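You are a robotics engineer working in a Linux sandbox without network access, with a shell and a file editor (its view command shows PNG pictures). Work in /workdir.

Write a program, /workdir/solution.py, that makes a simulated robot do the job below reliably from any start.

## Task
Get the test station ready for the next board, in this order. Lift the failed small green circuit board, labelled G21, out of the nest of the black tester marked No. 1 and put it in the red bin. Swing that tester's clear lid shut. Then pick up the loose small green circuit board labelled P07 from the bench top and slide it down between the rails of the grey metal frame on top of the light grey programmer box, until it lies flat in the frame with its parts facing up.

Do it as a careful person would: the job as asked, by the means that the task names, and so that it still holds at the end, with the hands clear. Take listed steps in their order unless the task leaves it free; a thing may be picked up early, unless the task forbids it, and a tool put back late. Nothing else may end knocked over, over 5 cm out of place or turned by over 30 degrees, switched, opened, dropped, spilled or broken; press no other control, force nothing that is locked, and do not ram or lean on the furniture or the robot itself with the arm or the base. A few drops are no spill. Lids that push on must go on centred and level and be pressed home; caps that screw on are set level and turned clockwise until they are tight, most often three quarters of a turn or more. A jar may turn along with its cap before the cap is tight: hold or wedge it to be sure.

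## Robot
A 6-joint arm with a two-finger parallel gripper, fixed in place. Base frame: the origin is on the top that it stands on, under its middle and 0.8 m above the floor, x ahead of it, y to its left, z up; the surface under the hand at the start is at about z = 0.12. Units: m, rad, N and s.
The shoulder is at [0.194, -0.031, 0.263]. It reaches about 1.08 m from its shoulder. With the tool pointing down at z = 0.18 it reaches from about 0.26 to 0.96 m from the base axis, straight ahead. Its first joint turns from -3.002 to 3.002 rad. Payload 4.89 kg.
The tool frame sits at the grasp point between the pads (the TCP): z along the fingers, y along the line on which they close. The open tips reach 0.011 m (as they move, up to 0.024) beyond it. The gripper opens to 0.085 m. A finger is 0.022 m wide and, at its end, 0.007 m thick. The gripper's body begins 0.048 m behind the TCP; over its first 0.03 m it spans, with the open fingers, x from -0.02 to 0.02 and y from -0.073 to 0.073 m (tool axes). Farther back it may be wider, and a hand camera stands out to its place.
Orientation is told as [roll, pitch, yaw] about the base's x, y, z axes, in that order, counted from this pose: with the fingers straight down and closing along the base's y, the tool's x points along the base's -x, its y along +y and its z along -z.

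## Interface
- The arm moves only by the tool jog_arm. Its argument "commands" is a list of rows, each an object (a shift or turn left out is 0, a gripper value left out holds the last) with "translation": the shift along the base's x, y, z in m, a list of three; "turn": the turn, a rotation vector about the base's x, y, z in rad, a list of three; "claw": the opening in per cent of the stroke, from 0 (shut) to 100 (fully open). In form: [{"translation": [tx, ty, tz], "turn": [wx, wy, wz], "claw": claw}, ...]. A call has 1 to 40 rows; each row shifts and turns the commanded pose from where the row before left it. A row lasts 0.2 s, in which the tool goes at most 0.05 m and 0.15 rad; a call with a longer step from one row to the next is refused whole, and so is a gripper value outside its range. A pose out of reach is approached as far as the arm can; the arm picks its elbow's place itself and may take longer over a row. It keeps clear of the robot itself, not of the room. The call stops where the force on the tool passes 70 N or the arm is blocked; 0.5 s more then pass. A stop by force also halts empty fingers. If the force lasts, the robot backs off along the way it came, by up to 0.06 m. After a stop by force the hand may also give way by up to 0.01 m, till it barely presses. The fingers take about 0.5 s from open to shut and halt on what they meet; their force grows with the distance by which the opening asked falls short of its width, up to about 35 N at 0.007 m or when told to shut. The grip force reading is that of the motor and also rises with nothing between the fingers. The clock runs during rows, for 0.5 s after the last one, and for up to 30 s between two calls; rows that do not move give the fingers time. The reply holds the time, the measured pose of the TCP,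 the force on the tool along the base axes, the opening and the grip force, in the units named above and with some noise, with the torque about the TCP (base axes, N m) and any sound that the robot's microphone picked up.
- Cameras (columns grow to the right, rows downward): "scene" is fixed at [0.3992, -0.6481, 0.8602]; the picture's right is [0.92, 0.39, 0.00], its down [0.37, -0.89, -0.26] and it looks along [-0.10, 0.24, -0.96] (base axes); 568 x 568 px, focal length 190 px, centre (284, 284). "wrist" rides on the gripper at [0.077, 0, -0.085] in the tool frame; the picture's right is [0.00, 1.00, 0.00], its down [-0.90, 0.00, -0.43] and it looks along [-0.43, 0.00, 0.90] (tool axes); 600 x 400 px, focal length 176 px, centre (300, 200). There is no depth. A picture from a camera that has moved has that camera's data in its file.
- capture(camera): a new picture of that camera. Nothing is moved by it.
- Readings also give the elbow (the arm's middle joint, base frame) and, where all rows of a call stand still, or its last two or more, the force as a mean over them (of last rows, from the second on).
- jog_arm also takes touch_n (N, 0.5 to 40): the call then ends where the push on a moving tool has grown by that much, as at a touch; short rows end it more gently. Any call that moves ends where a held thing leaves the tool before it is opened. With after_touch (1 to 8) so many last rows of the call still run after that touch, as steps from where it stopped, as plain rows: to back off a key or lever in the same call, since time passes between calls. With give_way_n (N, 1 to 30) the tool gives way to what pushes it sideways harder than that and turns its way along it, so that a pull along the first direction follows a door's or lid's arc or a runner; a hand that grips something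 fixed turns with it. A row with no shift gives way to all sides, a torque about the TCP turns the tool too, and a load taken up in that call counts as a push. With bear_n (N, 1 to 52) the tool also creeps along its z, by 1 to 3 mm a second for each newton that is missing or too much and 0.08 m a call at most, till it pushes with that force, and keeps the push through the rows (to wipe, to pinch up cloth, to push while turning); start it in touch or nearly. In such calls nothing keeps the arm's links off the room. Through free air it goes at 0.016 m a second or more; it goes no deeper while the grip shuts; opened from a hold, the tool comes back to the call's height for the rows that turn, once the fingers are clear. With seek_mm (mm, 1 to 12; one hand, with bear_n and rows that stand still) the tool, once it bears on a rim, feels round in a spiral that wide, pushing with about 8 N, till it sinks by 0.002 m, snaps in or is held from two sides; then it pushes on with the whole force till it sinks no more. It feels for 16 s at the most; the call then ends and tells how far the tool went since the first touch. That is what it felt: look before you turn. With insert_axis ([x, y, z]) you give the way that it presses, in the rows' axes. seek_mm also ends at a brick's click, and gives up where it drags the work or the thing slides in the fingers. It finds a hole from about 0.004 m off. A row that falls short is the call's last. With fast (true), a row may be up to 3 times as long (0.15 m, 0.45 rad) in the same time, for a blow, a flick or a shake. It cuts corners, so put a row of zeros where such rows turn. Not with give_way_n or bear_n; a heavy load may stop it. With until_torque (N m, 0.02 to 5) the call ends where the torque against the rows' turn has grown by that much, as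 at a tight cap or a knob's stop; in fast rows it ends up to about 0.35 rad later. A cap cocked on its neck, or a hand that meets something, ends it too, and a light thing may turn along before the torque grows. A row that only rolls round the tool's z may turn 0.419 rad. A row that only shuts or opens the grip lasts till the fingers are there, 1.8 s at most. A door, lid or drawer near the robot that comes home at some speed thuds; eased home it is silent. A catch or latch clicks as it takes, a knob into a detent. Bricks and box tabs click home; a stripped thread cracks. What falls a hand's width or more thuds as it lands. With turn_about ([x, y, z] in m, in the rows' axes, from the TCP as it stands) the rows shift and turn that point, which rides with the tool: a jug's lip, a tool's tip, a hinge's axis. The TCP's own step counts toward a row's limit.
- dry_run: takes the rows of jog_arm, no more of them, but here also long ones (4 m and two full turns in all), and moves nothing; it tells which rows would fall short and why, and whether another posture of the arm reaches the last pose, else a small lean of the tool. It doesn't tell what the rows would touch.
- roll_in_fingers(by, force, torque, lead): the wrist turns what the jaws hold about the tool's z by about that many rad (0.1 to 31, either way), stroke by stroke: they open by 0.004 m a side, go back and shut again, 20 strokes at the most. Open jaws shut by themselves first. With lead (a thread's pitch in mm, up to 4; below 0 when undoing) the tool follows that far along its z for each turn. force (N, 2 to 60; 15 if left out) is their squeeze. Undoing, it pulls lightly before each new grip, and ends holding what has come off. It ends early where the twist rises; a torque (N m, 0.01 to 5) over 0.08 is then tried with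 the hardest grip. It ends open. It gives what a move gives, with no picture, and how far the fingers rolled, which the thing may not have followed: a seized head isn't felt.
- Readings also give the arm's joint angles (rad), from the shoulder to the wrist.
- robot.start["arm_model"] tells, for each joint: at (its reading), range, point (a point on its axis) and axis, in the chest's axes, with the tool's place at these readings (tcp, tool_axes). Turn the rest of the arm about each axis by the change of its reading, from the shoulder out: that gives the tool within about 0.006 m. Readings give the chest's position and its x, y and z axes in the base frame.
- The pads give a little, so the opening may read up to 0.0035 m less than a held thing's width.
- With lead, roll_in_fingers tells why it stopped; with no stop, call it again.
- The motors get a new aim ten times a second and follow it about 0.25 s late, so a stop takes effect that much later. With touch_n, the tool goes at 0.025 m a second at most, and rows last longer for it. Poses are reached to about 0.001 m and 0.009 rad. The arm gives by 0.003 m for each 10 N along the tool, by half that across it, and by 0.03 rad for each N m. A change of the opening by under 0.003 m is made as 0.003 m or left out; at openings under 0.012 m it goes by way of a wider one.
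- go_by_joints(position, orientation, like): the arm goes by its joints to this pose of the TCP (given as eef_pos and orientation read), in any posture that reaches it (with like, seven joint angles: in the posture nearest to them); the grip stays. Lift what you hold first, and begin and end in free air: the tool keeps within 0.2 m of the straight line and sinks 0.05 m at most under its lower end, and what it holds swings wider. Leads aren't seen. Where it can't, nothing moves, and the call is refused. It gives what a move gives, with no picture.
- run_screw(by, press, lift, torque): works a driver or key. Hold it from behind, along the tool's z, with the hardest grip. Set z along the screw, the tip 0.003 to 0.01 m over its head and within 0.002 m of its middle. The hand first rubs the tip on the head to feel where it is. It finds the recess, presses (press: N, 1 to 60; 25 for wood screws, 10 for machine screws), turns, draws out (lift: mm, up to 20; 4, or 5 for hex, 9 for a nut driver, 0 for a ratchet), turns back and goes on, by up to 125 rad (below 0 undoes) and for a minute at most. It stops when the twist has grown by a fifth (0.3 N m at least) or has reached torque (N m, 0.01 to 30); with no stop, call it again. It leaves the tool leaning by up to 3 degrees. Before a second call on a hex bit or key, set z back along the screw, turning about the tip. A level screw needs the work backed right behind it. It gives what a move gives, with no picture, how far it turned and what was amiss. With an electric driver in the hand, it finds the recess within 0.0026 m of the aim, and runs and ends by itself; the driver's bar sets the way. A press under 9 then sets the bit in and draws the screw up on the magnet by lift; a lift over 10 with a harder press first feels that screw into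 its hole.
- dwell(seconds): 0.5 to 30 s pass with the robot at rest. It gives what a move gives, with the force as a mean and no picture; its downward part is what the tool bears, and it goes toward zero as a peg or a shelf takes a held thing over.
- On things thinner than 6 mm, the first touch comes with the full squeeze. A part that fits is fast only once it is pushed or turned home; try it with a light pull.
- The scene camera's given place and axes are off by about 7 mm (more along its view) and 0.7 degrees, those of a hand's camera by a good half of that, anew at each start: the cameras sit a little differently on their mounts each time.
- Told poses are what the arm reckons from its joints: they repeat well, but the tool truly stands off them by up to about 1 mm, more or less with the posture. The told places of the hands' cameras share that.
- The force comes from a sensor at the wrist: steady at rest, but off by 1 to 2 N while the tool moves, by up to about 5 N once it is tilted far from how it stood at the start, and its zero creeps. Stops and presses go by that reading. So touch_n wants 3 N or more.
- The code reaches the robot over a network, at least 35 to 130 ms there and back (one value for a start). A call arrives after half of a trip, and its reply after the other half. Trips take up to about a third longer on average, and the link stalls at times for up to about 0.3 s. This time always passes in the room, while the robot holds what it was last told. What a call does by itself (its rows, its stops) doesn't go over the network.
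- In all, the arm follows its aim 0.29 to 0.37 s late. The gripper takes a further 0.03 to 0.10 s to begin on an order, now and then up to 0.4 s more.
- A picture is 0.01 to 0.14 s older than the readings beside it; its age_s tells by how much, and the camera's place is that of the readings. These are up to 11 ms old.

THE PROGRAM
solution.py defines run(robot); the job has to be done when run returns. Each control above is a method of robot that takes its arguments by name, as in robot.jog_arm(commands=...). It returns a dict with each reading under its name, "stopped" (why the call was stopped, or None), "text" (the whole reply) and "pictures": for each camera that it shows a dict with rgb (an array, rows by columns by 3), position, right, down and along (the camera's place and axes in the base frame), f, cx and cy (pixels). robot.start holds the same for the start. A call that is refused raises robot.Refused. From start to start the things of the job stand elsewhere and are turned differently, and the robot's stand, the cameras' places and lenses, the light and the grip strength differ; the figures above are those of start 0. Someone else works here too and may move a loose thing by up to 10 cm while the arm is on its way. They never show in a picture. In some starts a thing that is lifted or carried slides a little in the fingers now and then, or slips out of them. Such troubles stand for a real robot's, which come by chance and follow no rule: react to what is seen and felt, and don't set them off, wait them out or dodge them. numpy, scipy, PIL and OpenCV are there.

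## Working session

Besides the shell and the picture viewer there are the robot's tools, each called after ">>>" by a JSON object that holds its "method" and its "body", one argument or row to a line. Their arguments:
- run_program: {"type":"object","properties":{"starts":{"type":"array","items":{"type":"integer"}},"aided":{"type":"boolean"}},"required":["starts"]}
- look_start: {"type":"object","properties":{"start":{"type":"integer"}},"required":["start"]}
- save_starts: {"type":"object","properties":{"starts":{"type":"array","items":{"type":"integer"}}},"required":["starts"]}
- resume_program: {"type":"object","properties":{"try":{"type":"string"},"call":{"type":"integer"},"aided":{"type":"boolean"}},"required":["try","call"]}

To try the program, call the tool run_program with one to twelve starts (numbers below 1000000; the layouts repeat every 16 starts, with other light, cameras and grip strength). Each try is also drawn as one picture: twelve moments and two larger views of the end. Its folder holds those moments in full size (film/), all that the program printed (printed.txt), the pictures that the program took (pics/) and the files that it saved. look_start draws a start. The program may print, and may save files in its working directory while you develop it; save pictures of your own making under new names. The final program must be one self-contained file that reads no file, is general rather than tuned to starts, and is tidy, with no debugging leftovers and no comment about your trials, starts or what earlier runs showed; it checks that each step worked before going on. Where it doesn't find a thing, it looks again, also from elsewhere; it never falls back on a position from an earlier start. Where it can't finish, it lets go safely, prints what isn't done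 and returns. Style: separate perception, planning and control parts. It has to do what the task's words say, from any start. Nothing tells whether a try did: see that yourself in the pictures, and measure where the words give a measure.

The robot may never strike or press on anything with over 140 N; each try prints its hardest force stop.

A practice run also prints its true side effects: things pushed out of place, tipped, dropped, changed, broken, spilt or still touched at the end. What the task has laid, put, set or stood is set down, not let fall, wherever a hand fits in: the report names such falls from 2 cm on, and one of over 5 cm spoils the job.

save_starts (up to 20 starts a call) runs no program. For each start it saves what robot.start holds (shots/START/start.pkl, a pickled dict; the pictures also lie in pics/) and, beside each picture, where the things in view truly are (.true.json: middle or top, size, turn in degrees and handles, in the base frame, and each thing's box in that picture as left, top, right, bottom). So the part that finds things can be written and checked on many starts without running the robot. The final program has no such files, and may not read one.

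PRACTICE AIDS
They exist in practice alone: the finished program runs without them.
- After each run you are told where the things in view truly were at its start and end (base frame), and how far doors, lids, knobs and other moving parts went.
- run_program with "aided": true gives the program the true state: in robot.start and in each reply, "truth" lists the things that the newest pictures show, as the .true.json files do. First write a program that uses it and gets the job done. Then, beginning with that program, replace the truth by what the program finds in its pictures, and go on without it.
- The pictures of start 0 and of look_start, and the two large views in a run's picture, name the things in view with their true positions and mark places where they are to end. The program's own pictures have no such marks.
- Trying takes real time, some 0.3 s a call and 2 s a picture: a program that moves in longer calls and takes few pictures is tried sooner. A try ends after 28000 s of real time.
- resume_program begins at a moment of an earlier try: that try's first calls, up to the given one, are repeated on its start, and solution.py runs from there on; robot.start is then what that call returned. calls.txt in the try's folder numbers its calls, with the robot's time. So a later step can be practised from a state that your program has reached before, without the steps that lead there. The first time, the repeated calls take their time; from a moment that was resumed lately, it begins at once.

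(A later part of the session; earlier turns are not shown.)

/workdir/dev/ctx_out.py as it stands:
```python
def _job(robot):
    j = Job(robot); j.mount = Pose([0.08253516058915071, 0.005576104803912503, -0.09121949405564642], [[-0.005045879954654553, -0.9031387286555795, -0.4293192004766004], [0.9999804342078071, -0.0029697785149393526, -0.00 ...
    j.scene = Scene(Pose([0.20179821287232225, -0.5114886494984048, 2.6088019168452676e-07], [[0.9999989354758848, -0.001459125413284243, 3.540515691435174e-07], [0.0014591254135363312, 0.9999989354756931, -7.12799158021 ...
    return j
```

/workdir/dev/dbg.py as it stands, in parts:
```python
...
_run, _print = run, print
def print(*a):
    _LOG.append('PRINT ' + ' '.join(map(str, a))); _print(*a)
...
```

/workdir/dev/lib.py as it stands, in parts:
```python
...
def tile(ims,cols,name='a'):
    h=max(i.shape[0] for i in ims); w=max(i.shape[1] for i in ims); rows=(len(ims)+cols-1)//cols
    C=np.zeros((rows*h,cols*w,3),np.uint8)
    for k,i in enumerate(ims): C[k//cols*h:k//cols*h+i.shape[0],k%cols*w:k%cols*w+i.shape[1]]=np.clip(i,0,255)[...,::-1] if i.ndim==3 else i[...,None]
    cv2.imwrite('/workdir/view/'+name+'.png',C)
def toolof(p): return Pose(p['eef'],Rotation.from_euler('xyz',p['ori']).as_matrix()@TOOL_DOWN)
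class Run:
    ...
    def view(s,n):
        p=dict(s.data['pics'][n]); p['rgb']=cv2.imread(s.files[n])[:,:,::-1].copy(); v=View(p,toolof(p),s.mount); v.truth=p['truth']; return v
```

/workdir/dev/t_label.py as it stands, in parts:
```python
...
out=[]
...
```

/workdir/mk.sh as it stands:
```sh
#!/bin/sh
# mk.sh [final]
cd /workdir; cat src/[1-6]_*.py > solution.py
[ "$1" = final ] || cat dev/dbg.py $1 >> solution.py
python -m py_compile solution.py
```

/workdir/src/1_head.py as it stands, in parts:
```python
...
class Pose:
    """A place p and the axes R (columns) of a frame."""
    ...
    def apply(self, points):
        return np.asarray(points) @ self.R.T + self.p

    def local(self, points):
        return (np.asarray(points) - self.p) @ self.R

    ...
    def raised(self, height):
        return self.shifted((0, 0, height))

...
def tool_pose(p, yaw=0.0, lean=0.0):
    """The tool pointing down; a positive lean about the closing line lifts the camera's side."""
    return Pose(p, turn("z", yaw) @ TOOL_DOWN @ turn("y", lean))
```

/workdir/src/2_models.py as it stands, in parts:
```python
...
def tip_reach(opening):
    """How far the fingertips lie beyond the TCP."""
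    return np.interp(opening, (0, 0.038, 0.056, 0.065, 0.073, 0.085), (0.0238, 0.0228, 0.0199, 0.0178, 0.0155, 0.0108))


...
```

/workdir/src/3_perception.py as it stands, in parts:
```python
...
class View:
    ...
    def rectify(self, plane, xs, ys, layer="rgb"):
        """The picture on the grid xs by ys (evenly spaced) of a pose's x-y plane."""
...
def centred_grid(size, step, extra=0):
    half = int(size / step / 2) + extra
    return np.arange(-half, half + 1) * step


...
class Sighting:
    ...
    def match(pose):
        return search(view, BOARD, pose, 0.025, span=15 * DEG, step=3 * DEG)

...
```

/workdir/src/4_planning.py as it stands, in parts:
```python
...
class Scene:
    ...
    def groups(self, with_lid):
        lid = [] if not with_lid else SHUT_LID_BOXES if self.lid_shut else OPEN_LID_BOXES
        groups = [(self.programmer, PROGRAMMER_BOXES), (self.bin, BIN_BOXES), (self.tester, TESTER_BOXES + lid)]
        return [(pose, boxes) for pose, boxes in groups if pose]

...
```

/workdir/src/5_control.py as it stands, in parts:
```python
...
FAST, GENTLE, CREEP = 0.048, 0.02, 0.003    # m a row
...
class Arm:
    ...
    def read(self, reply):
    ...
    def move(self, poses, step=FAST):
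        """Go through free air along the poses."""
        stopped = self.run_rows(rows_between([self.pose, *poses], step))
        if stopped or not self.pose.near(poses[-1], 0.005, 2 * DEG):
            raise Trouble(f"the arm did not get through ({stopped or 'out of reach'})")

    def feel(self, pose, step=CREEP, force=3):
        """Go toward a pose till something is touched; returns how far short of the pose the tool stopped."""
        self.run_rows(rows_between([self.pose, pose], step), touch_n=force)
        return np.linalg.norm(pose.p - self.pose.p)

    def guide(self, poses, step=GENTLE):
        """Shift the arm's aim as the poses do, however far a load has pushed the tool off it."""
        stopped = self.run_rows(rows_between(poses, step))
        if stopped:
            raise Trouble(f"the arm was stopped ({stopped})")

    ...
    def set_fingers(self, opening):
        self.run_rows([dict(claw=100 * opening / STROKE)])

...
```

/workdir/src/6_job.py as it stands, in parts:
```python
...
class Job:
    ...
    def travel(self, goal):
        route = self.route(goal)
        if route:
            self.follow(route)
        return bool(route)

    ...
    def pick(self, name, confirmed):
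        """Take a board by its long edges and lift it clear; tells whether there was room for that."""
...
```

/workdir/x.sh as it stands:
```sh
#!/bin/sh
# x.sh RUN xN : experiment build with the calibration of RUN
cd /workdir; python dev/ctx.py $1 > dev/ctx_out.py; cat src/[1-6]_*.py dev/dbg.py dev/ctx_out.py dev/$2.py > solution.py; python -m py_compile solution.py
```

```bash
cd /workdir; awk '/#234 /{p=1} p' runs/029_start62/log.txt | grep -v "dry\|sight_board.*-> None$\|^read_label\| pic " | cut -c1-140 | grep -v "n=1 " | tail -52; grep "#201 " runs/029_start62/log.txt; grep -h "heard" runs/029_start62/log.txt | cut -c1-40,150-; grep -B3 -A12 "#.*stopped in row 23: the he" runs/026_start36/log.txt | cut -c1-330
```

```text
sight_board(F<0.3656 -0.2229 0.0000 yaw -75.7 tilt 0.0>) -> F<0.3644 -0.2238 0.0000 yaw -75.9 tilt 0.0>
find_board(P07) -> F<0.3644 -0.2238 0.0000 yaw -75.9 tilt 0.0>
seated(F<0.3644 -0.2238 0.0000 yaw -75.9 tilt 0.0>) -> False
  #261 t=230.4 n=15 [0.3772, -0.2209, 0.0827] [0, 36, 14] F[-1.6, -1.2, 1.1] op 0.0673 
find_bin(218, <0.4784 0.0689 0.0000 yaw 118.0 tilt 0.0>) -> <0.4784 0.0689 0.0000 yaw 118.0 tilt 0.0>
sight_board(F<0.3644 -0.2238 0.0000 yaw -75.9 tilt 0.0>) -> F<0.3638 -0.2239 0.0000 yaw -75.9 tilt 0.0>
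  #265 t=233.0 n=3 [0.3772, -0.22, 0.0427] [0, 36, 14] F[-1.3, -1.5, 1.6] op 0.0673 
sight_board(F<0.3638 -0.2239 0.0000 yaw -75.9 tilt 0.0>) -> F<0.3637 -0.2236 0.0000 yaw -75.9 tilt 0.0>
  #268 t=236.9 n=9 [0.3774, -0.2203, 0.0201] [0, 36, 14] F[-1.0, -2.2, 2.0] op 0.0673 stopped in row 9: the force on the tool changed by as 
feel(<0.3770 -0.2203 0.0169 yaw 14.1 tilt 144.0>) -> 0.0032
  #271 t=241.1 n=5 [0.3771, -0.2203, 0.0481] [0, 36, 14] F[-1.8, -2.0, 0.8] op 0.0561 
sight_held_board(<0.3635 -0.2240 0.0250 yaw -75.9 tilt 0.1>) -> <0.3634 -0.2240 0.0251 yaw -75.9 tilt 0.6>
pick(P07) -> True
  #274 t=243.0 n=4 [0.3775, -0.2199, 0.0781] [0, 35, 0] F[-1.4, -1.7, 0.8] op 0.0561 
  #276 t=244.5 n=13 [0.3774, -0.2199, 0.2443] [0, 35, 0] F[-1.1, -1.8, 0.5] op 0.0493 stopped in row 5: the held thing left the tool; the co
put_in_frame RAISED the board slipped out of the fingers
PRINT P07: the board slipped out of the fingers
  #279 t=247.8 n=3 [0.3772, -0.22, 0.2987] [0, 35, 0] F[-1.1, -1.8, 0.3] op 0.0611 
sight_board(F<0.3997 -0.2133 0.0000 yaw -144.0 tilt 0.0>) -> F<0.3985 -0.2138 -0.0000 yaw -144.3 tilt 0.0>
find_board(P07) -> F<0.3985 -0.2138 -0.0000 yaw -144.3 tilt 0.0>
seated(F<0.3985 -0.2138 -0.0000 yaw -144.3 tilt 0.0>) -> False
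  #283 t=253.7 n=13 [0.389, -0.2009, 0.2987] [0, 0, -54] F[-0.5, -0.2, 0.2] op 0.0673 
find_bin(218, <0.4784 0.0689 0.0000 yaw 118.0 tilt 0.0>) -> <0.4784 0.0689 0.0000 yaw 118.0 tilt 0.0>
  #285 t=256.7 n=11 [0.3893, -0.2005, 0.0801] [0, 0, -55] F[0.6, -1.1, 0.0] op 0.0673 
sight_board(F<0.3985 -0.2138 -0.0000 yaw -144.3 tilt 0.0>) -> F<0.3984 -0.2128 0.0000 yaw -144.2 tilt 0.0>
  #287 t=258.3 n=3 [0.3888, -0.2, 0.0398] [0, 0, -54] F[0.4, -0.2, 0.2] op 0.0673 
sight_board(F<0.3984 -0.2128 0.0000 yaw -144.2 tilt 0.0>) -> F<0.3981 -0.2128 0.0000 yaw -144.2 tilt 0.0>
  #290 t=262.2 n=9 [0.3889, -0.2, 0.017] [0, 0, -54] F[-1.2, -0.7, 1.4] op 0.0673 stopped in row 9: the force on the tool changed by as much
feel(<0.3887 -0.1999 0.0142 yaw -54.2 tilt 180.0>) -> 0.0028
  #293 t=266.4 n=5 [0.3889, -0.1998, 0.0449] [0, 0, -54] F[-0.1, -0.2, -0.9] op 0.0561 
sight_held_board(<0.3979 -0.2125 0.0247 yaw -144.2 tilt 0.1>) -> <0.3978 -0.2120 0.0252 yaw -144.4 tilt 0.5>
pick(P07) -> True
  #296 t=269.4 n=9 [0.3889, -0.1998, 0.0446] [0, 0, 0] F[0.4, -0.5, -0.4] op 0.0561 
  #298 t=273.3 n=16 [0.1913, -0.3865, 0.2603] [0, 0, 0] F[1.0, 0.1, -0.3] op 0.0561 
  #300 t=275.1 n=5 [0.2358, -0.4619, 0.2568] [0, 0, 0] F[0.0, -0.2, -0.7] op 0.0561 
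sight_held_board(<0.2512 -0.4619 0.2373 yaw -90.3 tilt 0.3>) -> <0.2513 -0.4618 0.2372 yaw -90.2 tilt 0.5>
  #302 t=276.9 n=4 [0.2361, -0.4619, 0.2384] [0, 1, 1] F[-0.5, -0.2, 0.4] op 0.0561 
  #303 t=278.4 n=3 [0.2352, -0.4628, 0.232] [0, 0, 0] F[-0.1, 0.3, 1.4] op 0.0561 stopped in row 3: the force on the tool changed by as much
feel(<0.2356 -0.4619 0.2300 yaw 0.0 tilt 179.8>) -> 0.0022
sight_held_board(<0.2506 -0.4628 0.2122 yaw -90.2 tilt 0.2>) -> <0.2506 -0.4628 0.2122 yaw -90.2 tilt 0.0>
  #305 t=279.8 n=2 [0.235, -0.4623, 0.2401] [0, 0, 0] F[-0.2, -0.4, -0.8] op 0.0561 
sight_held_board(<0.2504 -0.4623 0.2203 yaw -90.2 tilt 0.1>) -> <0.2504 -0.4623 0.2203 yaw -90.2 tilt 0.1>
  #308 t=282.6 n=3 [0.2358, -0.4614, 0.2319] [0, 0, 0] F[-0.8, -0.3, 0.1] op 0.0561 stopped in row 3: the force on the tool changed by as mu
feel(<0.2356 -0.4618 0.2301 yaw -0.0 tilt 179.7>) -> 0.0019
sight_held_board(<0.2512 -0.4614 0.2121 yaw -90.2 tilt 0.1>) -> <0.2512 -0.4614 0.2121 yaw -90.2 tilt 0.1>
  #311 t=285.3 n=3 [0.2358, -0.4613, 0.2822] [0, 0, 0] F[0.9, 0.0, -0.5] op 0.0632 
put_in_frame() -> None
sight_board(F<0.2510 -0.4618 0.2040 yaw -90.2 tilt 0.0>) -> F<0.2516 -0.4610 0.2040 yaw -89.8 tilt 0.0>
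find_board(P07) -> F<0.2516 -0.4610 0.2040 yaw -89.8 tilt 0.0>
seated(F<0.2516 -0.4610 0.2040 yaw -89.8 tilt 0.0>) -> True
PRINT The job is done.
  #313 t=286.9 n=3 [0.2359, -0.4614, 0.3799] [0, 0, 0] F[-0.4, -0.1, -0.6] op 0.0632 
  #201 t=139.4 n=26 [0.4942, 0.0561, 0.1638] [-8, 8, 118] F[-0.3, 0.5, -0.5] op 0.0487 stopped in row 6: the held thing left the tool; the commanded pose is now the measured oneheard: thud
  #201 t=139.4 n=26 [0.4942, 0.0561, 0.1pose is now the measured oneheard: thud
  #218 t=168.0 n=1 [0.0686, -0.7254, 0.2
  #242 t=201.5 n=16 [0.2954, -0.3069, 0.se is now the measured oneheard: thud
  #276 t=244.5 n=13 [0.3774, -0.2199, 0.ose is now the measured oneheard: thud
pick(G21) -> True
  #45 t=59.3 n=5 [0.1237, -0.6183, 0.18] [0, -12, -91] F[-0.1, 0.3, -0.8] op 0.0559 
  #47 t=62.2 n=10 [0.1914, -0.3875, 0.2596] [0, -12, -91] F[-0.1, 0.8, -0.6] op 0.0559 
  #49 t=67.5 n=26 [0.3436, 0.0525, 0.2603] [0, 6, 58] F[0.1, -0.1, 0.0] op 0.0492 stopped in row 23: the held thing left the tool; the commanded pose is now the measured oneheard: thud
put_in_bin RAISED the board slipped out of the fingers
PRINT G21: the board slipped out of the fingers
  #50 t=68.5 n=1 [0.3436, 0.0529, 0.2643] [0, 6, 58] F[-0.1, -0.2, -0.6] op 0.0492 
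  #51 t=69.6 n=1 [0.3436, 0.0529, 0.2643] [0, 6, 58] F[-0.1, -0.1, -0.5] op 0.0612 
  #52 t=70.9 n=3 [0.3431, 0.0528, 0.3144] [0, 6, 58] F[0.8, 0.2, -0.2] op 0.0612 
  #53 pic 
sight_board(F<0.3504 0.0635 0.0040 yaw -31.5 tilt 0.0>) -> None
sight_board(F<0.3686 -0.2429 0.0000 yaw 180.0 tilt 0.0>) -> F<0.3696 -0.2409 -0.0000 yaw 179.8 tilt 0.0>
read_label(<0.3696 -0.2409 -0.0000 yaw 179.8 tilt 0.0>, [G21, P07]) -> P07
sight_board(F<0.4976 0.0991 0.0000 yaw 36.0 tilt 0.0>) -> None
sight_board(F<0.0896 -0.1049 0.0000 yaw -18.0 tilt 0.0>) -> None
sight_board(F<0.2756 0.2731 0.1350 yaw -27.0 tilt 0.0>) -> None
```

```bash
cd /workdir; cat > dev/x2.py <<'E'
def _run(robot):
    robot.dwell(seconds=1)
E
./mk.sh dev/x2.py; sed -n '130,134p;199,205p' runs/029_start62/calls.txt | cut -c1-120
```

```text
130 95.5 s jog_arm
131 96.4 s jog_arm
132 97.5 s jog_arm
133 98.8 s jog_arm
134 98.8 s capture
199 137.1 s jog_arm
200 137.2 s capture
201 139.4 s jog_arm
202 140.3 s jog_arm
203 141.4 s jog_arm
204 142.7 s jog_arm
205 142.8 s capture
```

>>> {"method": "resume_program", "body": {
  "try": "029_start62",
  "call": 133
}}

```text
start 62: the program ran to its end; ended at 100 s after 1 calls; force stops 0; side effects: board g was dropped, not set down; circuit board was let fall 7 cm into its place; picture: runs/030_start62/film.png
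truly, at the start (base frame, m): circuit board middle [0.114, -0.728, 0.147], turned 180.0 degrees; reject bin middle [0.477, 0.068, 0.063], turned 118.0 degrees; far tester lid middle [0.3, -0.727, 0.202], turned to 128.0 degrees (shut 0.0, open 128.0); circuit board middle [0.37, -0.206, 0.005], turned 180.0 degrees; programmer nest top [0.251, -0.462, 0.204], turned -90.0 degrees
truly, at the end (base frame, m): circuit board middle [0.118, -0.662, 0.142], turned 169.0 degrees; reject bin middle [0.477, 0.068, 0.063], turned 118.0 degrees; far tester lid middle [0.3, -0.727, 0.202], turned to 128.0 degrees (shut 0.0, open 128.0); circuit board middle [0.37, -0.206, 0.005], turned 180.0 degrees; programmer nest top [0.251, -0.462, 0.204], turned -90.0 degrees; far tester probe nest middle [0.125, -0.716, 0.129], slid to -0.0 (shut 0.0, open 0.004); far tester power switch middle [-0.024, -0.763, 0.136], turned to 90.0 degrees (shut 0.0, open 90.0); far tester start button middle [-0.088, -0.772, 0.131], slid to -0.0 (shut 0.0, open 0.004); tray clamp pad middle [0.232, -0.901, 0.439], slid to -0.0 (shut 0.0, open 0.02); far tester reset button middle [-0.088, -0.818, 0.131], slid to -0.0 (shut 0.0, open 0.004); thing middle [0.4, -0.722, 0.045], turned -180.0 degrees
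truly, parts that move: far tester lid turns from 0 (shut) to 128 (open) degrees: 128 at the start, 128 to 128 on the way, 128 at the end; tray clamp pad slides from 0 (shut) to 20 (open) mm: -0 at the start, -0 to -0 on the way, -0 at the end; far tester probe nest slides from 0 (shut) to 4 (open) mm: -0 at the start, -0 to 1.5 on the way, -0 at the end; programmer power switch turns from 0 (shut) to 90 (open) degrees: 90 at the start, 90 to 90 on the way, 90 at the end; far tester power switch turns from 0 (shut) to 90 (open) degrees: 90 at the start, 90 to 90 on the way, 90 at the end; near tester lid turns from 0 (shut) to 128 (open) degrees: 128 at the start, 128 to 128 on the way, 128 at the end; near tester probe nest slides from 0 (shut) to 4 (open) mm: -0 at the start, -0 to -0 on the way, -0 at the end; far tester start button slides from 0 (shut) to 4 (open) mm: -0 at the start, -0 to -0 on the way, -0 at the end
```

>>> {"method": "resume_program", "body": {
  "try": "029_start62",
  "call": 204
}}

```text
start 62: the program ran to its end; ended at 149 s after 1 calls; force stops 0; side effects: none; picture: runs/031_start62/film.png
truly, at the start (base frame, m): circuit board middle [0.114, -0.728, 0.147], turned 180.0 degrees; reject bin middle [0.477, 0.068, 0.063], turned 118.0 degrees; far tester lid middle [0.3, -0.727, 0.202], turned to 128.0 degrees (shut 0.0, open 128.0); circuit board middle [0.37, -0.206, 0.005], turned 180.0 degrees; programmer nest top [0.251, -0.462, 0.204], turned -90.0 degrees
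truly, at the end (base frame, m): circuit board middle [0.491, 0.067, 0.009], turned 25.0 degrees; reject bin middle [0.477, 0.068, 0.063], turned 118.0 degrees; far tester lid middle [0.3, -0.727, 0.202], turned to 128.0 degrees (shut 0.0, open 128.0); circuit board middle [0.37, -0.206, 0.005], turned 180.0 degrees; programmer nest top [0.251, -0.462, 0.204], turned -90.0 degrees; near tester lid middle [0.49, 0.363, 0.202], turned to 128.0 degrees (shut 0.0, open 128.0); near tester power switch middle [0.166, 0.327, 0.136], turned to 90.0 degrees (shut 0.0, open 90.0)
truly, parts that move: far tester lid turns from 0 (shut) to 128 (open) degrees: 128 at the start, 128 to 128 on the way, 128 at the end; far tester probe nest slides from 0 (shut) to 4 (open) mm: -0 at the start, -0 to 1.2 on the way, -0 at the end; far tester power switch turns from 0 (shut) to 90 (open) degrees: 90 at the start, 90 to 90 on the way, 90 at the end; far tester start button slides from 0 (shut) to 4 (open) mm: -0 at the start, -0 to -0 on the way, -0 at the end; tray clamp pad slides from 0 (shut) to 20 (open) mm: -0 at the start, -0 to -0 on the way, -0 at the end; far tester reset button slides from 0 (shut) to 4 (open) mm: -0 at the start, -0 to -0 on the way, -0 at the end; air shut-off lever turns from 0 (shut) to 90 (open) degrees: 0 at the start, 0 to 0 on the way, 0 at the end; turner head turns from 0 (shut) to 180 (open) degrees: 0 at the start, 0 to 0 on the way, 0 at the end
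```

```bash
cd /workdir; ls runs/020_start33 runs/031_start62; grep -h "stopped in row.*the he" runs/029_start67/log.txt | cut -c1-130; cat runs/031_start62/calls.txt | sed -n '128,133p;188,205p' | tr '\n' ';'
```

```text
runs/020_start33:
calls.txt
data.pkl
film
film.png
log.txt
pics
printed.txt
solution.py

runs/031_start62:
calls.txt
film
film.png
log.txt
printed.txt
solution.py
  #85 t=131.6 n=21 [0.4192, -0.1634, 0.0659] [0, 1, -101] F[0.2, -0.4, 0.0] op 0.0493 stopped in row 8: the held thing left the to
  #105 t=151.3 n=18 [0.4173, -0.1653, 0.0654] [0, 0, -64] F[0.1, 0.1, -0.1] op 0.0493 stopped in row 9: the held thing left the to
128 93.8 s jog_arm;129 93.9 s dry_run;130 95.5 s jog_arm;131 96.4 s jog_arm;132 97.5 s jog_arm;133 98.8 s jog_arm;188 122.2 s jog_arm;189 123.2 s jog_arm;190 124.9 s jog_arm;191 125.0 s capture;192 125.4 s dry_run;193 126.7 s jog_arm;194 126.8 s dry_run;195 129.4 s jog_arm;196 129.6 s dry_run;197 129.7 s dry_run;198 129.8 s dry_run;199 137.1 s jog_arm;200 137.2 s capture;201 144.4 s jog_arm;202 145.3 s jog_arm;203 146.4 s jog_arm;204 147.7 s jog_arm;205 149.3 s dwell;
```

>>> {"method": "resume_program", "body": {
  "try": "029_start62",
  "call": 44
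}}

```text
start 62: the program ran to its end; ended at 59 s after 1 calls; force stops 0; side effects: circuit board was let fall 3 cm into its place; picture: runs/032_start62/film.png
truly, at the start (base frame, m): circuit board middle [0.114, -0.728, 0.147], turned 180.0 degrees; reject bin middle [0.477, 0.068, 0.063], turned 118.0 degrees; far tester lid middle [0.3, -0.727, 0.202], turned to 128.0 degrees (shut 0.0, open 128.0); circuit board middle [0.37, -0.206, 0.005], turned 180.0 degrees; programmer nest top [0.251, -0.462, 0.204], turned -90.0 degrees
truly, at the end (base frame, m): circuit board middle [0.127, -0.637, 0.142], turned 175.0 degrees; reject bin middle [0.477, 0.068, 0.063], turned 118.0 degrees; far tester lid middle [0.3, -0.727, 0.202], turned to 128.0 degrees (shut 0.0, open 128.0); circuit board middle [0.37, -0.206, 0.005], turned 180.0 degrees; programmer nest top [0.251, -0.462, 0.204], turned -90.0 degrees; far tester probe nest middle [0.125, -0.716, 0.129], slid to -0.0 (shut 0.0, open 0.004); far tester power switch middle [-0.024, -0.763, 0.136], turned to 90.0 degrees (shut 0.0, open 90.0); far tester start button middle [-0.088, -0.772, 0.131], slid to -0.0 (shut 0.0, open 0.004); far tester reset button middle [-0.088, -0.818, 0.131], slid to -0.0 (shut 0.0, open 0.004); thing middle [0.4, -0.722, 0.045], turned -180.0 degrees; tray clamp pad middle [0.232, -0.901, 0.439], slid to -0.0 (shut 0.0, open 0.02); air shut-off lever middle [0.062, -0.993, 0.084], turned to 0.0 degrees (shut 0.0, open 90.0); turner head middle [-0.274, -0.566, 0.154], turned to 0.0 degrees (shut 0.0, open 180.0); turner jaw middle [-0.291, -0.517, 0.155], slid to -0.0 (shut 0.0, open 0.009)
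truly, parts that move: far tester lid turns from 0 (shut) to 128 (open) degrees: 128 at the start, 128 to 128 on the way, 128 at the end; tray clamp pad slides from 0 (shut) to 20 (open) mm: -0 at the start, -0 to -0 on the way, -0 at the end; far tester probe nest slides from 0 (shut) to 4 (open) mm: -0 at the start, -0 to -0 on the way, -0 at the end; programmer power switch turns from 0 (shut) to 90 (open) degrees: 90 at the start, 90 to 90 on the way, 90 at the end; far tester power switch turns from 0 (shut) to 90 (open) degrees: 90 at the start, 90 to 90 on the way, 90 at the end; near tester lid turns from 0 (shut) to 128 (open) degrees: 128 at the start, 128 to 128 on the way, 128 at the end; near tester probe nest slides from 0 (shut) to 4 (open) mm: -0 at the start, -0 to -0 on the way, -0 at the end; far tester start button slides from 0 (shut) to 4 (open) mm: -0 at the start, -0 to -0 on the way, -0 at the end
```

```bash
cd /workdir; awk '/#53 pic/{p=1} p' runs/026_start36/log.txt | grep -v "dry\|sight_board.*-> None$\|^read_label\| pic " | cut -c1-140 | grep -v "n=1 " | head -32; awk '/#201 /{p=1} p' runs/029_start62/log.txt | head -8 | cut -c1-140
```

```text
sight_board(F<0.3686 -0.2429 0.0000 yaw 180.0 tilt 0.0>) -> F<0.3696 -0.2409 -0.0000 yaw 179.8 tilt 0.0>
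sight_board(B<0.3686 0.1111 0.0040 yaw 117.0 tilt 0.0>) -> B<0.3665 0.1099 0.0040 yaw 119.0 tilt 0.0>
find_board(G21) -> B<0.3665 0.1099 0.0040 yaw 119.0 tilt 0.0>
  #56 t=80.0 n=26 [0.4142, -0.6985, 0.3051] [-31, -17, -80] F[-0.9, 0.2, 0.9] op 0.0244 
  #57 t=84.0 n=14 [0.3767, -0.7248, 0.2393] [-31, -17, -80] F[-1.3, 0.6, 0.3] op 0.0244 
feel(<0.3765 -0.7251 0.2398 yaw -90.2 tilt 144.5>, 0.0060) -> 0.0006
take_handle(2.2340) -> True
  #59 t=92.0 n=31 [0.0713, -0.7247, 0.2254] [-1, -20, -90] F[-2.0, 2.8, -4.1] op 0.0076 
swing_and_latch(2.2340) -> True
  #67 t=100.7 n=4 [0.0686, -0.6975, 0.2922] [0, -20, -90] F[-0.9, 1.3, -1.1] op 0.0265 
  #69 t=105.2 n=18 [0.4394, -0.2197, 0.3204] [0, 0, 0] F[0.5, -0.3, -0.5] op 0.026 
sight_board(F<0.3699 -0.2411 0.0000 yaw 180.0 tilt 0.0>) -> F<0.3705 -0.2415 -0.0000 yaw 179.8 tilt 0.0>
find_board(P07) -> F<0.3705 -0.2415 -0.0000 yaw 179.8 tilt 0.0>
seated(F<0.3705 -0.2415 -0.0000 yaw 179.8 tilt 0.0>) -> False
  #73 t=111.5 n=13 [0.3709, -0.2251, 0.3199] [0, 0, -90] F[0.8, 0.4, -0.7] op 0.0672 
find_bin(218, <0.3086 0.0977 0.0000 yaw 85.7 tilt 0.0>) -> <0.3086 0.0977 0.0000 yaw 85.7 tilt 0.0>
  #75 t=114.9 n=13 [0.3705, -0.2258, 0.0799] [0, 0, -90] F[0.1, 0.1, -0.1] op 0.0672 
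sight_board(F<0.3705 -0.2415 -0.0000 yaw 179.8 tilt 0.0>) -> F<0.3693 -0.2413 0.0000 yaw 179.6 tilt 0.0>
  #77 t=116.6 n=3 [0.3694, -0.2247, 0.0399] [0, 0, -91] F[0.4, 0.2, -0.5] op 0.0672 
sight_board(F<0.3693 -0.2413 0.0000 yaw 179.6 tilt 0.0>) -> F<0.3696 -0.2411 0.0000 yaw 179.5 tilt 0.0>
  #80 t=120.5 n=9 [0.3694, -0.2247, 0.0171] [0, 0, -90] F[0.0, -0.2, 0.1] op 0.0672 stopped in row 9: the force on the tool changed by as mu
feel(<0.3697 -0.2251 0.0142 yaw -90.5 tilt 180.0>) -> 0.0029
  #83 t=124.3 n=5 [0.3696, -0.2248, 0.0451] [0, 0, -90] F[0.5, 0.0, -0.7] op 0.0559 
sight_held_board(<0.3698 -0.2411 0.0249 yaw 179.5 tilt 0.1>) -> <0.3694 -0.2408 0.0254 yaw 179.7 tilt 0.3>
pick(P07) -> True
  #86 t=128.6 n=15 [0.369, -0.2247, 0.0603] [0, 0, 0] F[0.7, 0.2, -0.3] op 0.0559 
  #88 t=132.0 n=13 [0.1906, -0.3878, 0.26] [0, 0, 0] F[0.1, 0.3, -0.5] op 0.0559 
  #90 t=133.9 n=5 [0.2355, -0.4614, 0.2566] [0, 0, 0] F[0.0, -0.4, -0.7] op 0.0559 
sight_held_board(<0.2515 -0.4616 0.2370 yaw -89.9 tilt 0.1>) -> <0.2515 -0.4616 0.2333 yaw -90.1 tilt 6.4>
  #92 t=135.6 n=3 [0.2313, -0.4622, 0.2395] [-1, -7, 0] F[0.6, 0.4, -0.9] op 0.0559 
  #93 t=137.1 n=3 [0.2325, -0.4618, 0.2335] [0, -7, 0] F[-0.2, 0.3, 0.1] op 0.0559 stopped in row 3: the force on the tool changed by as muc
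feel(<0.2321 -0.4619 0.2312 yaw 0.2 tilt 173.3>) -> 0.0023
  #201 t=139.4 n=26 [0.4942, 0.0561, 0.1638] [-8, 8, 118] F[-0.3, 0.5, -0.5] op 0.0487 stopped in row 6: the held thing left the tool; the c
feel RAISED the board slipped out of the fingers
put_in_bin RAISED the board slipped out of the fingers
PRINT G21: the board slipped out of the fingers
  #202 t=140.3 n=1 [0.4945, 0.0563, 0.1683] [-8, 8, 118] F[0.0, 0.5, -0.5] op 0.0487 
  #203 t=141.4 n=1 [0.4945, 0.0563, 0.1682] [-8, 8, 118] F[-0.2, 0.8, -0.6] op 0.0608 
  #204 t=142.7 n=3 [0.4947, 0.0562, 0.2179] [-8, 8, 118] F[0.1, 0.7, -1.3] op 0.0608 
  #205 pic 
```

```bash
cd /workdir; cat > dev/t2.py <<'E'
import glob,re,numpy as np
pat=r'<(\S+) (\S+) (\S+) yaw (\S+) tilt (\S+)>'
for f in sorted(glob.glob('/workdir/runs/*/log.txt')):
    L=open(f).read().split('\n'); op=None; out=[]; held=False
    for i,l in enumerate(L):
        m=re.match(r'  #(\d+) t=(\S+) .* op (\S+)',l)
        if m:
            o=float(m[3])
            if held and op and 0.0005<abs(o-op)<0.004: out.append(f'#{m[1]}op{(o-op)*1000:+.1f}')
            op=o; n=m[1]
        if l.startswith('pick(') and 'True' in l: held=True
        if 'slipped' in l and l.startswith('PRINT'): out.append('SLIP' if not any(x.startswith('DROP') for x in L[i-5:i]) else ''); held=False
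        if l.startswith('put_in'): held=False
        m=re.match(r'sight_held_board\('+pat+r'\) -> (.*)',l)
        if m:
            a=np.array(m.groups()[:5],float); k=re.match(pat,m[6])
            if not k: out.append(f'#{n} unseen'); continue
            b=np.array(k.groups(),float); d=b-a
            if np.linalg.norm(d[:3])>0.0018 or abs(d[4])>2.5: out.append(f'#{n} xy{np.hypot(*d[:2])*1000:.0f} z{d[2]*1000:+.0f} t{d[4]:+.0f}')
    if any(out): print(f.split('/')[-2],' | '.join(o for o in out if o))
E
python dev/t2.py
```

```text
011_start0 #36 xy2 z+0 t+0 | #41 xy4 z+0 t+0 | #85 xy2 z+0 t+0
012_start3 #41 xy1 z-2 t+4 | #78 xy0 z-3 t+5
012_start4 SLIP
017_start4 SLIP | #68 xy0 z-1 t-3 | SLIP | #126 xy1 z-2 t+4
017_start8 #39 xy0 z-2 t+4 | SLIP | SLIP | SLIP | #149 xy1 z-2 t+5
019_start17 SLIP | SLIP | SLIP
019_start19 SLIP | SLIP | SLIP
019_start20 SLIP
020_start27 #45 xy1 z-2 t+5 | SLIP | #113 xy1 z-3 t+3
020_start30 #47 xy1 z-2 t+5 | #91 xy1 z-6 t+12
020_start33 SLIP
021_start33 SLIP
022_start35 SLIP | #277 xy0 z-2 t+3 | SLIP | SLIP | #379op-0.5
022_start37 SLIP | SLIP | #295 xy0 z-2 t+2
026_start36 SLIP | #90 xy0 z-4 t+6
026_start51 #87 xy1 z-3 t+6
026_start53 #49 xy1 z-2 t+5
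027_start33 SLIP | SLIP
027_start37 SLIP | #306 unseen | SLIP | SLIP | SLIP
029_start62 SLIP | SLIP | SLIP | #190 xy2 z-2 t+1 | #195op-0.6 | SLIP | SLIP | SLIP
029_start64 #45 xy1 z-2 t+3
029_start67 SLIP | SLIP | #129 xy0 z-1 t+3
029_start68 #45 xy1 z-2 t+3
029_start70 #45 xy1 z-1 t+3
029_start71 #45 xy1 z-2 t+5
```

```bash
cd /workdir; grep -h "stopped in row.*the he" runs/020_start33/log.txt runs/017_start8/log.txt runs/017_start4/log.txt  runs/020_start27/log.txt runs/019_start17/log.txt| cut -c1-130
```

```text
  #43 t=55.5 n=10 [0.126, -0.522, 0.2596] [0, -12, -90] F[0.3, -0.7, 0.6] op 0.0488 stopped in row 7: the held thing left the tool
  #82 t=129.9 n=36 [0.3576, -0.2816, 0.2574] [0, 0, -155] F[0.3, 1.1, -0.2] op 0.0491 stopped in row 16: the held thing left the t
  #111 t=165.0 n=28 [0.4013, -0.2174, 0.1687] [0, 0, -166] F[0.1, 0.8, -0.4] op 0.0488 stopped in row 4: the held thing left the t
  #130 t=185.8 n=28 [0.3932, -0.2159, 0.2292] [0, 0, -161] F[0.0, 0.7, -0.6] op 0.0504 stopped in row 6: the held thing left the t
  #42 t=59.7 n=26 [0.366, -0.0353, 0.255] [0, 3, 30] F[-0.1, 1.2, 0.4] op 0.0496 stopped in row 19: the held thing left the tool; 
  #107 t=161.5 n=19 [0.3698, -0.2251, 0.2123] [0, 0, -91] F[-0.4, -0.4, 0.0] op 0.0504 stopped in row 5: the held thing left the t
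  #89 t=129.6 n=40 [0.3694, -0.2368, 0.16] [0, 0, 47] F[0.0, -0.4, 0.0] op 0.0492 stopped in row 13: the held thing left the tool;
  #42 t=59.0 n=5 [0.0739, -0.6675, 0.18] [0, -12, -90] F[-0.6, 0.0, 0.5] op 0.0496 stopped in row 5: the held thing left the tool;
  #188 t=239.8 n=5 [0.0942, -0.6545, 0.1769] [-3, -13, 74] F[0.2, 0.0, 0.1] op 0.0493 stopped in row 5: the held thing left the to
  #233 t=300.4 n=5 [0.0807, -0.6462, 0.1737] [0, -12, -109] F[-0.2, 0.0, 0.6] op 0.0493 stopped in row 5: the held thing left the 
```

>>> {"method": "resume_program", "body": {
  "try": "017_start8",
  "call": 82,
  "aided": true
}}

```text
start 8: the program ran to its end; ended at 131 s after 1 calls; force stops 0; side effects: none; picture: runs/033_start8/film.png
truly, at the start (base frame, m): circuit board middle [0.114, -0.728, 0.147], turned 180.0 degrees; reject bin middle [0.296, 0.084, 0.063], turned -179.0 degrees; far tester lid middle [0.3, -0.727, 0.202], turned to 128.0 degrees (shut 0.0, open 128.0); circuit board middle [0.366, -0.185, 0.005], turned 46.0 degrees; programmer nest top [0.251, -0.462, 0.204], turned -90.0 degrees
truly, at the end (base frame, m): circuit board middle [0.294, 0.104, 0.009], turned -89.0 degrees; reject bin middle [0.296, 0.084, 0.063], turned -179.0 degrees; far tester lid middle [0.134, -0.727, 0.169], turned to -0.0 degrees (shut 0.0, open 128.0); circuit board middle [0.351, -0.268, 0.005], turned 104.0 degrees; programmer nest top [0.251, -0.462, 0.204], turned -90.0 degrees; thing middle [0.375, -0.322, 0.028], turned 180.0 degrees; thing middle [0.43, -0.322, 0.028], turned 180.0 degrees; thing middle [0.485, -0.322, 0.028], turned 180.0 degrees; thing middle [0.569, -0.57, 0.042], turned 180.0 degrees
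truly, parts that move: far tester lid turns from 0 (shut) to 128 (open) degrees: 128 at the start, -0 to 128 on the way, -0 at the end; tray clamp pad slides from 0 (shut) to 20 (open) mm: -0 at the start, -0 to -0 on the way, -0 at the end; far tester probe nest slides from 0 (shut) to 4 (open) mm: -0 at the start, -0 to -0 on the way, -0 at the end; programmer power switch turns from 0 (shut) to 90 (open) degrees: 90 at the start, 90 to 90 on the way, 90 at the end; far tester power switch turns from 0 (shut) to 90 (open) degrees: 90 at the start, 90 to 90 on the way, 90 at the end; near tester lid turns from 0 (shut) to 128 (open) degrees: 128 at the start, 128 to 128 on the way, 128 at the end; far tester start button slides from 0 (shut) to 4 (open) mm: -0 at the start, -0 to -0 on the way, -0 at the end; far tester reset button slides from 0 (shut) to 4 (open) mm: -0 at the start, -0 to -0 on the way, -0 at the end
```

>>> {"method": "resume_program", "body": {
  "try": "017_start4",
  "call": 42,
  "aided": true
}}

```text
start 4: the program ran to its end; ended at 61 s after 1 calls; force stops 0; side effects: none; picture: runs/034_start4/film.png
truly, at the start (base frame, m): circuit board middle [0.114, -0.728, 0.147], turned 180.0 degrees; reject bin middle [0.308, 0.097, 0.063], turned 86.0 degrees; far tester lid middle [0.3, -0.727, 0.202], turned to 128.0 degrees (shut 0.0, open 128.0); circuit board middle [0.37, -0.241, 0.005], turned 180.0 degrees; programmer nest top [0.251, -0.462, 0.204], turned -90.0 degrees
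truly, at the end (base frame, m): circuit board middle [0.383, -0.072, 0.005], turned -70.0 degrees; reject bin middle [0.308, 0.097, 0.063], turned 86.0 degrees; far tester lid middle [0.3, -0.727, 0.202], turned to 128.0 degrees (shut 0.0, open 128.0); circuit board middle [0.37, -0.241, 0.005], turned 180.0 degrees; programmer nest top [0.251, -0.462, 0.204], turned -90.0 degrees; thing middle [0.375, -0.322, 0.028], turned 180.0 degrees; thing middle [0.43, -0.322, 0.028], turned 180.0 degrees; thing middle [0.485, -0.322, 0.028], turned 180.0 degrees; near tester lid middle [0.49, 0.363, 0.202], turned to 128.0 degrees (shut 0.0, open 128.0); near tester probe nest middle [0.315, 0.374, 0.129], slid to -0.0 (shut 0.0, open 0.004)
truly, parts that move: far tester lid turns from 0 (shut) to 128 (open) degrees: 128 at the start, 128 to 128 on the way, 128 at the end; tray clamp pad slides from 0 (shut) to 20 (open) mm: -0 at the start, -0 to -0 on the way, -0 at the end; far tester probe nest slides from 0 (shut) to 4 (open) mm: -0 at the start, -0 to -0 on the way, -0 at the end; far tester power switch turns from 0 (shut) to 90 (open) degrees: 90 at the start, 90 to 90 on the way, 90 at the end; near tester lid turns from 0 (shut) to 128 (open) degrees: 128 at the start, 128 to 128 on the way, 128 at the end; near tester probe nest slides from 0 (shut) to 4 (open) mm: -0 at the start, -0 to -0 on the way, -0 at the end; near tester power switch turns from 0 (shut) to 90 (open) degrees: 90 at the start, 90 to 90 on the way, 90 at the end; far tester start button slides from 0 (shut) to 4 (open) mm: -0 at the start, -0 to -0 on the way, -0 at the end
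```

```bash
cd /workdir; cat > dev/x2.py <<'E'
def _run(robot):
    _print(robot.start['eef_pos'], robot.start['opening'])
    robot.jog_arm(commands=[dict(claw=79)])
    robot.dwell(seconds=1)
E
./mk.sh dev/x2.py
```

```text
(no output)
```

>>> {"method": "resume_program", "body": {
  "try": "029_start62",
  "call": 199
}}

```text
start 62: the program ran to its end; ended at 140 s after 2 calls; force stops 0; side effects: board g was dropped, not set down; circuit board was let fall 16 cm into its place; picture: runs/035_start62/film.png
truly, at the start (base frame, m): circuit board middle [0.114, -0.728, 0.147], turned 180.0 degrees; reject bin middle [0.477, 0.068, 0.063], turned 118.0 degrees; far tester lid middle [0.3, -0.727, 0.202], turned to 128.0 degrees (shut 0.0, open 128.0); circuit board middle [0.37, -0.206, 0.005], turned 180.0 degrees; programmer nest top [0.251, -0.462, 0.204], turned -90.0 degrees
truly, at the end (base frame, m): circuit board middle [0.494, 0.05, 0.009], turned 24.0 degrees; reject bin middle [0.477, 0.068, 0.063], turned 118.0 degrees; far tester lid middle [0.3, -0.727, 0.202], turned to 128.0 degrees (shut 0.0, open 128.0); circuit board middle [0.37, -0.206, 0.005], turned 180.0 degrees; programmer nest top [0.251, -0.462, 0.204], turned -90.0 degrees; near tester lid middle [0.49, 0.363, 0.202], turned to 128.0 degrees (shut 0.0, open 128.0); marker pen middle [0.54, 0.374, 0.009], turned -100.0 degrees; near tester probe nest middle [0.315, 0.374, 0.129], slid to -0.0 (shut 0.0, open 0.004); near tester power switch middle [0.166, 0.327, 0.136], turned to 90.0 degrees (shut 0.0, open 90.0)
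truly, parts that move: far tester lid turns from 0 (shut) to 128 (open) degrees: 128 at the start, 128 to 128 on the way, 128 at the end; far tester probe nest slides from 0 (shut) to 4 (open) mm: -0 at the start, -0 to 1.2 on the way, -0 at the end; far tester power switch turns from 0 (shut) to 90 (open) degrees: 90 at the start, 90 to 90 on the way, 90 at the end; far tester start button slides from 0 (shut) to 4 (open) mm: -0 at the start, -0 to -0 on the way, -0 at the end; tray clamp pad slides from 0 (shut) to 20 (open) mm: -0 at the start, -0 to -0 on the way, -0 at the end; far tester reset button slides from 0 (shut) to 4 (open) mm: -0 at the start, -0 to -0 on the way, -0 at the end; air shut-off lever turns from 0 (shut) to 90 (open) degrees: 0 at the start, 0 to 0 on the way, 0 at the end; turner head turns from 0 (shut) to 180 (open) degrees: 0 at the start, 0 to 0 on the way, 0 at the end
[0.4945, 0.0562, 0.1983] 0.0555
```

```bash
cd /workdir; cat > dev/t1.py <<'E'
exec(open('/workdir/dev/lib.py').read())
ims=[]
cands=[]
for d in ('029_start62','027_start33','027_start37','027_start35','027_start38'):
    r=Run(d)
    for n,p in r.data['pics'].items():
        if n<40: continue
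        t=toolof(p); cam=t@r.mount; q=cam.local(r.scene.tester.apply((0,0.01,0.135)))
        far=all(np.hypot(*(np.array(x['centre'][:2])-r.scene.tester.p[:2]))>0.085 for x in p['truth'] or [] if x['name']=='circuit board')
        if far and q[2]>0.03 and q[1]/q[2]<-0.1 and q[1]/q[2]>-0.9 and abs(q[0]/q[2])<1: cands.append((np.linalg.norm(q),d,n))
cands.sort(); print(cands[:8])
seen=set()
for _,d,n in cands:
    r=Run(d); key=(d,round(toolof(r.data['pics'][n]).yaw,0))
    if key in seen: continue
    seen.add(key)
    v=r.view(n); xs=centred_grid(0.12,0.0002); 
    im=v.rectify(r.scene.tester@Pose((0,0,0.136)),xs,-xs).copy()
    im=255*(im/255)**0.6
    for k in range(-50,51,10):
        c=300+5*k; cv2.line(im,(c,0),(c,8),(255,255,0),1); cv2.line(im,(0,c),(8,c),(255,255,0),1)
    for x in (-28,28): cv2.line(im,(300+5*x,0),(300+5*x,600),(255,0,0),1)
    print(d,n,r.scene.tester.local(v.camera.p)); ims.append(im)
    if len(ims)==2: break
tile(ims,2)
E
python dev/t1.py
```

```text
[(np.float64(0.20369780262871848), '027_start38', 158), (np.float64(0.2045163895598315), '027_start38', 239), (np.float64(0.2344406227837919), '027_start38', 233), (np.float64(0.2570706953143159), '027_start35', 130), (np.float64(0.2580243227828183), '027_start35', 148), (np.float64(0.2586970388032382), '027_start35', 184), (np.float64(0.25892638091034575), '027_start35', 166), (np.float64(0.28189240147138483), '027_start38', 194)]
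027_start38 158 [-0.0034  0.0043  0.3386]
027_start38 239 [ 0.0036 -0.0033  0.3391]
```

View /workdir/view/a.png

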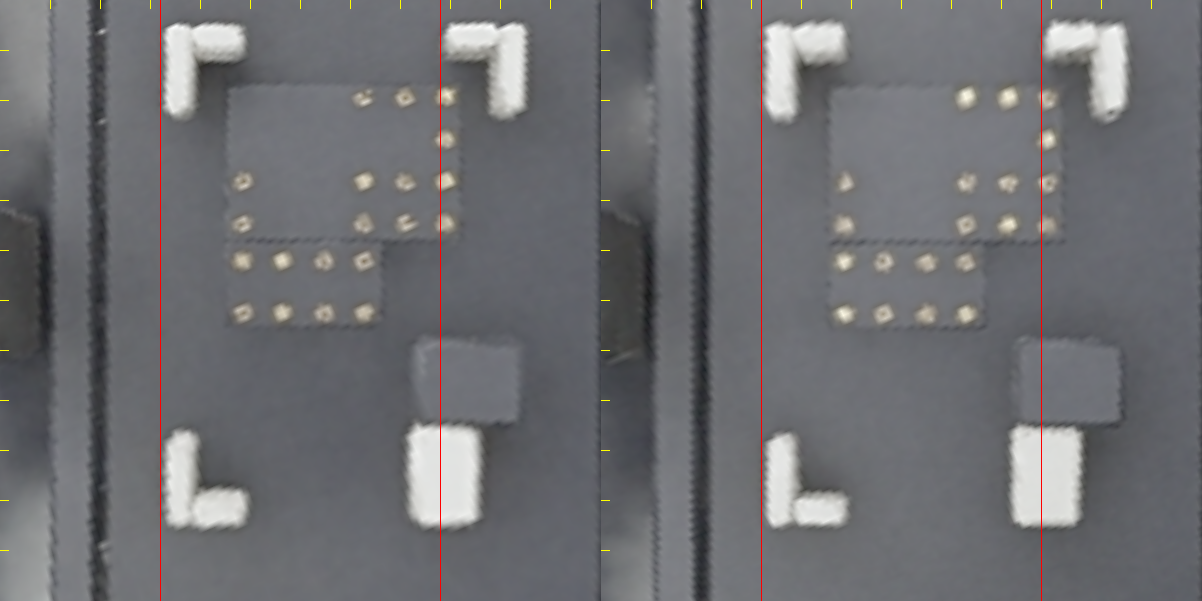

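```bash
cd /workdir; cat dev/ctx.py; grep -n "put_in_bin\|find_board(G21)" -B2 runs/029_start61/log.txt | cut -c1-120; cat > dev/x2.py <<'E'
def _run(robot):
    j = _job(robot); a = j.arm; T = j.scene.tester
    a.set_fingers(0)
    j.travel(T @ tool_pose((0, 0, 0.21), -np.pi / 2))
    for name, x, y in (('plate', 0.0, -0.022), ('pad', 0.0005, 0.040), ('pins', 0.022, 0.026), ('block', 0.034, -0.012), ('slot', 0.036, 0.002), ('left', -0.034, 0.01)):
        up = T @ tool_pose((x, y, 0.150 + tip_reach(0)), -np.pi / 2)
        a.move([up], GENTLE); a.feel(up.raised(-0.025), 0.002)
        z0 = a.pose.p[2]; a.guide([a.pose, a.pose.raised(-0.002)])
        _print(name, round(z0 - tip_reach(0), 4), round(a.pose.p[2] - tip_reach(0), 4), a.force); a.move([up], GENTLE)
E
./x.sh 029_start61 x2
```

```text
# usage: ctx.py RUN > dev/ctx_out.py : code that restores the calibration of a run
import sys,pickle,numpy as np
d=pickle.load(open(f'/workdir/runs/{sys.argv[1]}/data.pkl','rb'))
P=lambda k: 'None' if d[k] is None else f'Pose({d[k][0].tolist()}, {d[k][1].tolist()})'
print(f'''def _job(robot):
    j = Job(robot); j.mount = {P('mount')}
    j.scene = Scene({P('programmer')}, {P('tester')}, {P('bin')})
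    return j
''')
27-sight_board(F<0.1641 -0.7281 0.1420 yaw 179.9 tilt 0.0>) -> F<0.1638 -0.7281 0.1420 yaw 179.8 tilt 0.0>
28-read_label(<0.1638 -0.7281 0.1420 yaw 179.8 tilt 0.0>, [G21, P07]) -> None
29:find_board(G21) -> F<0.1638 -0.7281 0.1420 yaw 179.8 tilt 0.0>
--
59-  #50 pic 
60-find_bin(218, <0.3489 0.0519 0.0000 yaw -91.0 tilt 0.0>) -> <0.3489 0.0519 0.0000 yaw -91.0 tilt 0.0>
61:put_in_bin() -> None
--
63-sight_board(F<0.3501 0.0484 0.0040 yaw -15.9 tilt 0.0>) -> F<0.3512 0.0486 0.0040 yaw -14.9 tilt 0.0>
64-read_label(<0.3512 0.0486 0.0040 yaw -14.9 tilt 0.0>, [G21, P07]) -> G21
65:find_board(G21) -> F<0.3512 0.0486 0.0040 yaw -14.9 tilt 0.0>
```

>>> {"method": "resume_program", "body": {
  "try": "029_start61",
  "call": 50
}}

```text
start 61: the program ran to its end; ended at 123 s after 28 calls; force stops 0; side effects: none; picture: runs/036_start61/film.png
truly, at the start (base frame, m): circuit board middle [0.164, -0.728, 0.147], turned 180.0 degrees; reject bin middle [0.35, 0.052, 0.063], turned -91.0 degrees; far tester lid middle [0.35, -0.727, 0.202], turned to 128.0 degrees (shut 0.0, open 128.0); circuit board middle [0.429, -0.176, 0.005], turned -105.0 degrees; programmer nest top [0.301, -0.462, 0.204], turned -90.0 degrees; far tester probe nest middle [0.175, -0.716, 0.129], slid to -0.0 (shut 0.0, open 0.004)
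truly, at the end (base frame, m): circuit board middle [0.351, 0.049, 0.009], turned -15.0 degrees; reject bin middle [0.35, 0.052, 0.063], turned -91.0 degrees; far tester lid middle [0.35, -0.727, 0.202], turned to 128.0 degrees (shut 0.0, open 128.0); circuit board middle [0.429, -0.176, 0.005], turned -105.0 degrees; programmer nest top [0.301, -0.462, 0.204], turned -90.0 degrees; far tester probe nest middle [0.175, -0.716, 0.129], slid to -0.0 (shut 0.0, open 0.004); far tester power switch middle [0.026, -0.763, 0.136], turned to 90.0 degrees (shut 0.0, open 90.0); far tester start button middle [-0.038, -0.772, 0.131], slid to -0.0 (shut 0.0, open 0.004); far tester reset button middle [-0.038, -0.818, 0.131], slid to -0.0 (shut 0.0, open 0.004); thing middle [0.45, -0.722, 0.045], turned -180.0 degrees; tray clamp pad middle [0.282, -0.901, 0.439], slid to -0.0 (shut 0.0, open 0.02)
truly, parts that move: far tester lid turns from 0 (shut) to 128 (open) degrees: 128 at the start, 128 to 128 on the way, 128 at the end; far tester probe nest slides from 0 (shut) to 4 (open) mm: -0 at the start, -0 to 2.8 on the way, -0 at the end; tray clamp pad slides from 0 (shut) to 20 (open) mm: -0 at the start, -0 to -0 on the way, -0 at the end; far tester power switch turns from 0 (shut) to 90 (open) degrees: 90 at the start, 90 to 90 on the way, 90 at the end; near tester lid turns from 0 (shut) to 128 (open) degrees: 128 at the start, 128 to 128 on the way, 128 at the end; near tester power switch turns from 0 (shut) to 90 (open) degrees: 90 at the start, 90 to 90 on the way, 90 at the end; near tester probe nest slides from 0 (shut) to 4 (open) mm: -0 at the start, -0 to -0 on the way, -0 at the end; near tester start button slides from 0 (shut) to 4 (open) mm: -0 at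 the start, -0 to -0 on the way, -0 at the end
plate 0.1304 0.1291 [0.2 0.  3.5]
pad 0.1324 0.1311 [0.3 0.8 3.8]
pins 0.1364 0.135 [0.4 0.3 3.2]
block 0.1404 0.1388 [0.1 1.3 3.7]
slot 0.141 0.1397 [0.8 0.6 3.1]
left 0.1307 0.1291 [-0.3  0.1  3.5]
```

```bash
cd /workdir; for f in runs/029_*/log.txt; do grep "^read_label" $f | awk '{printf "%s ", $NF}'; echo; done
```

```text
None G21 G21 None P07 P07 P07 P07 P07 
None G21 G21 G21 P07 P07 P07 P07 
G21 G21 None G21 G21 None G21 G21 G21 None G21 G21 None None None P07 P07 P07 P07 P07 P07 P07 P07 P07 P07 P07 
G21 G21 G21 None P07 P07 P07 P07 
None G21 G21 None P07 P07 P07 P07 
G21 G21 G21 None P07 P07 P07 P07 
G21 G21 G21 G21 P07 P07 P07 P07 
G21 G21 G21 G21 P07 P07 P07 P07 P07 P07 P07 P07 P07 P07 
None G21 G21 None P07 P07 P07 P07 
G21 None G21 None P07 P07 P07 P07 
G21 G21 None None P07 P07 P07 P07 
None G21 G21 None P07 P07 P07 P07 
```

```bash
cd /workdir; cat > dev/x2.py <<'E'
def _run(robot):
    robot.dwell(seconds=1); _print(robot.start['eef_pos'], robot.start['opening'])
E
./mk.sh dev/x2.py
```

```text
(no output)
```

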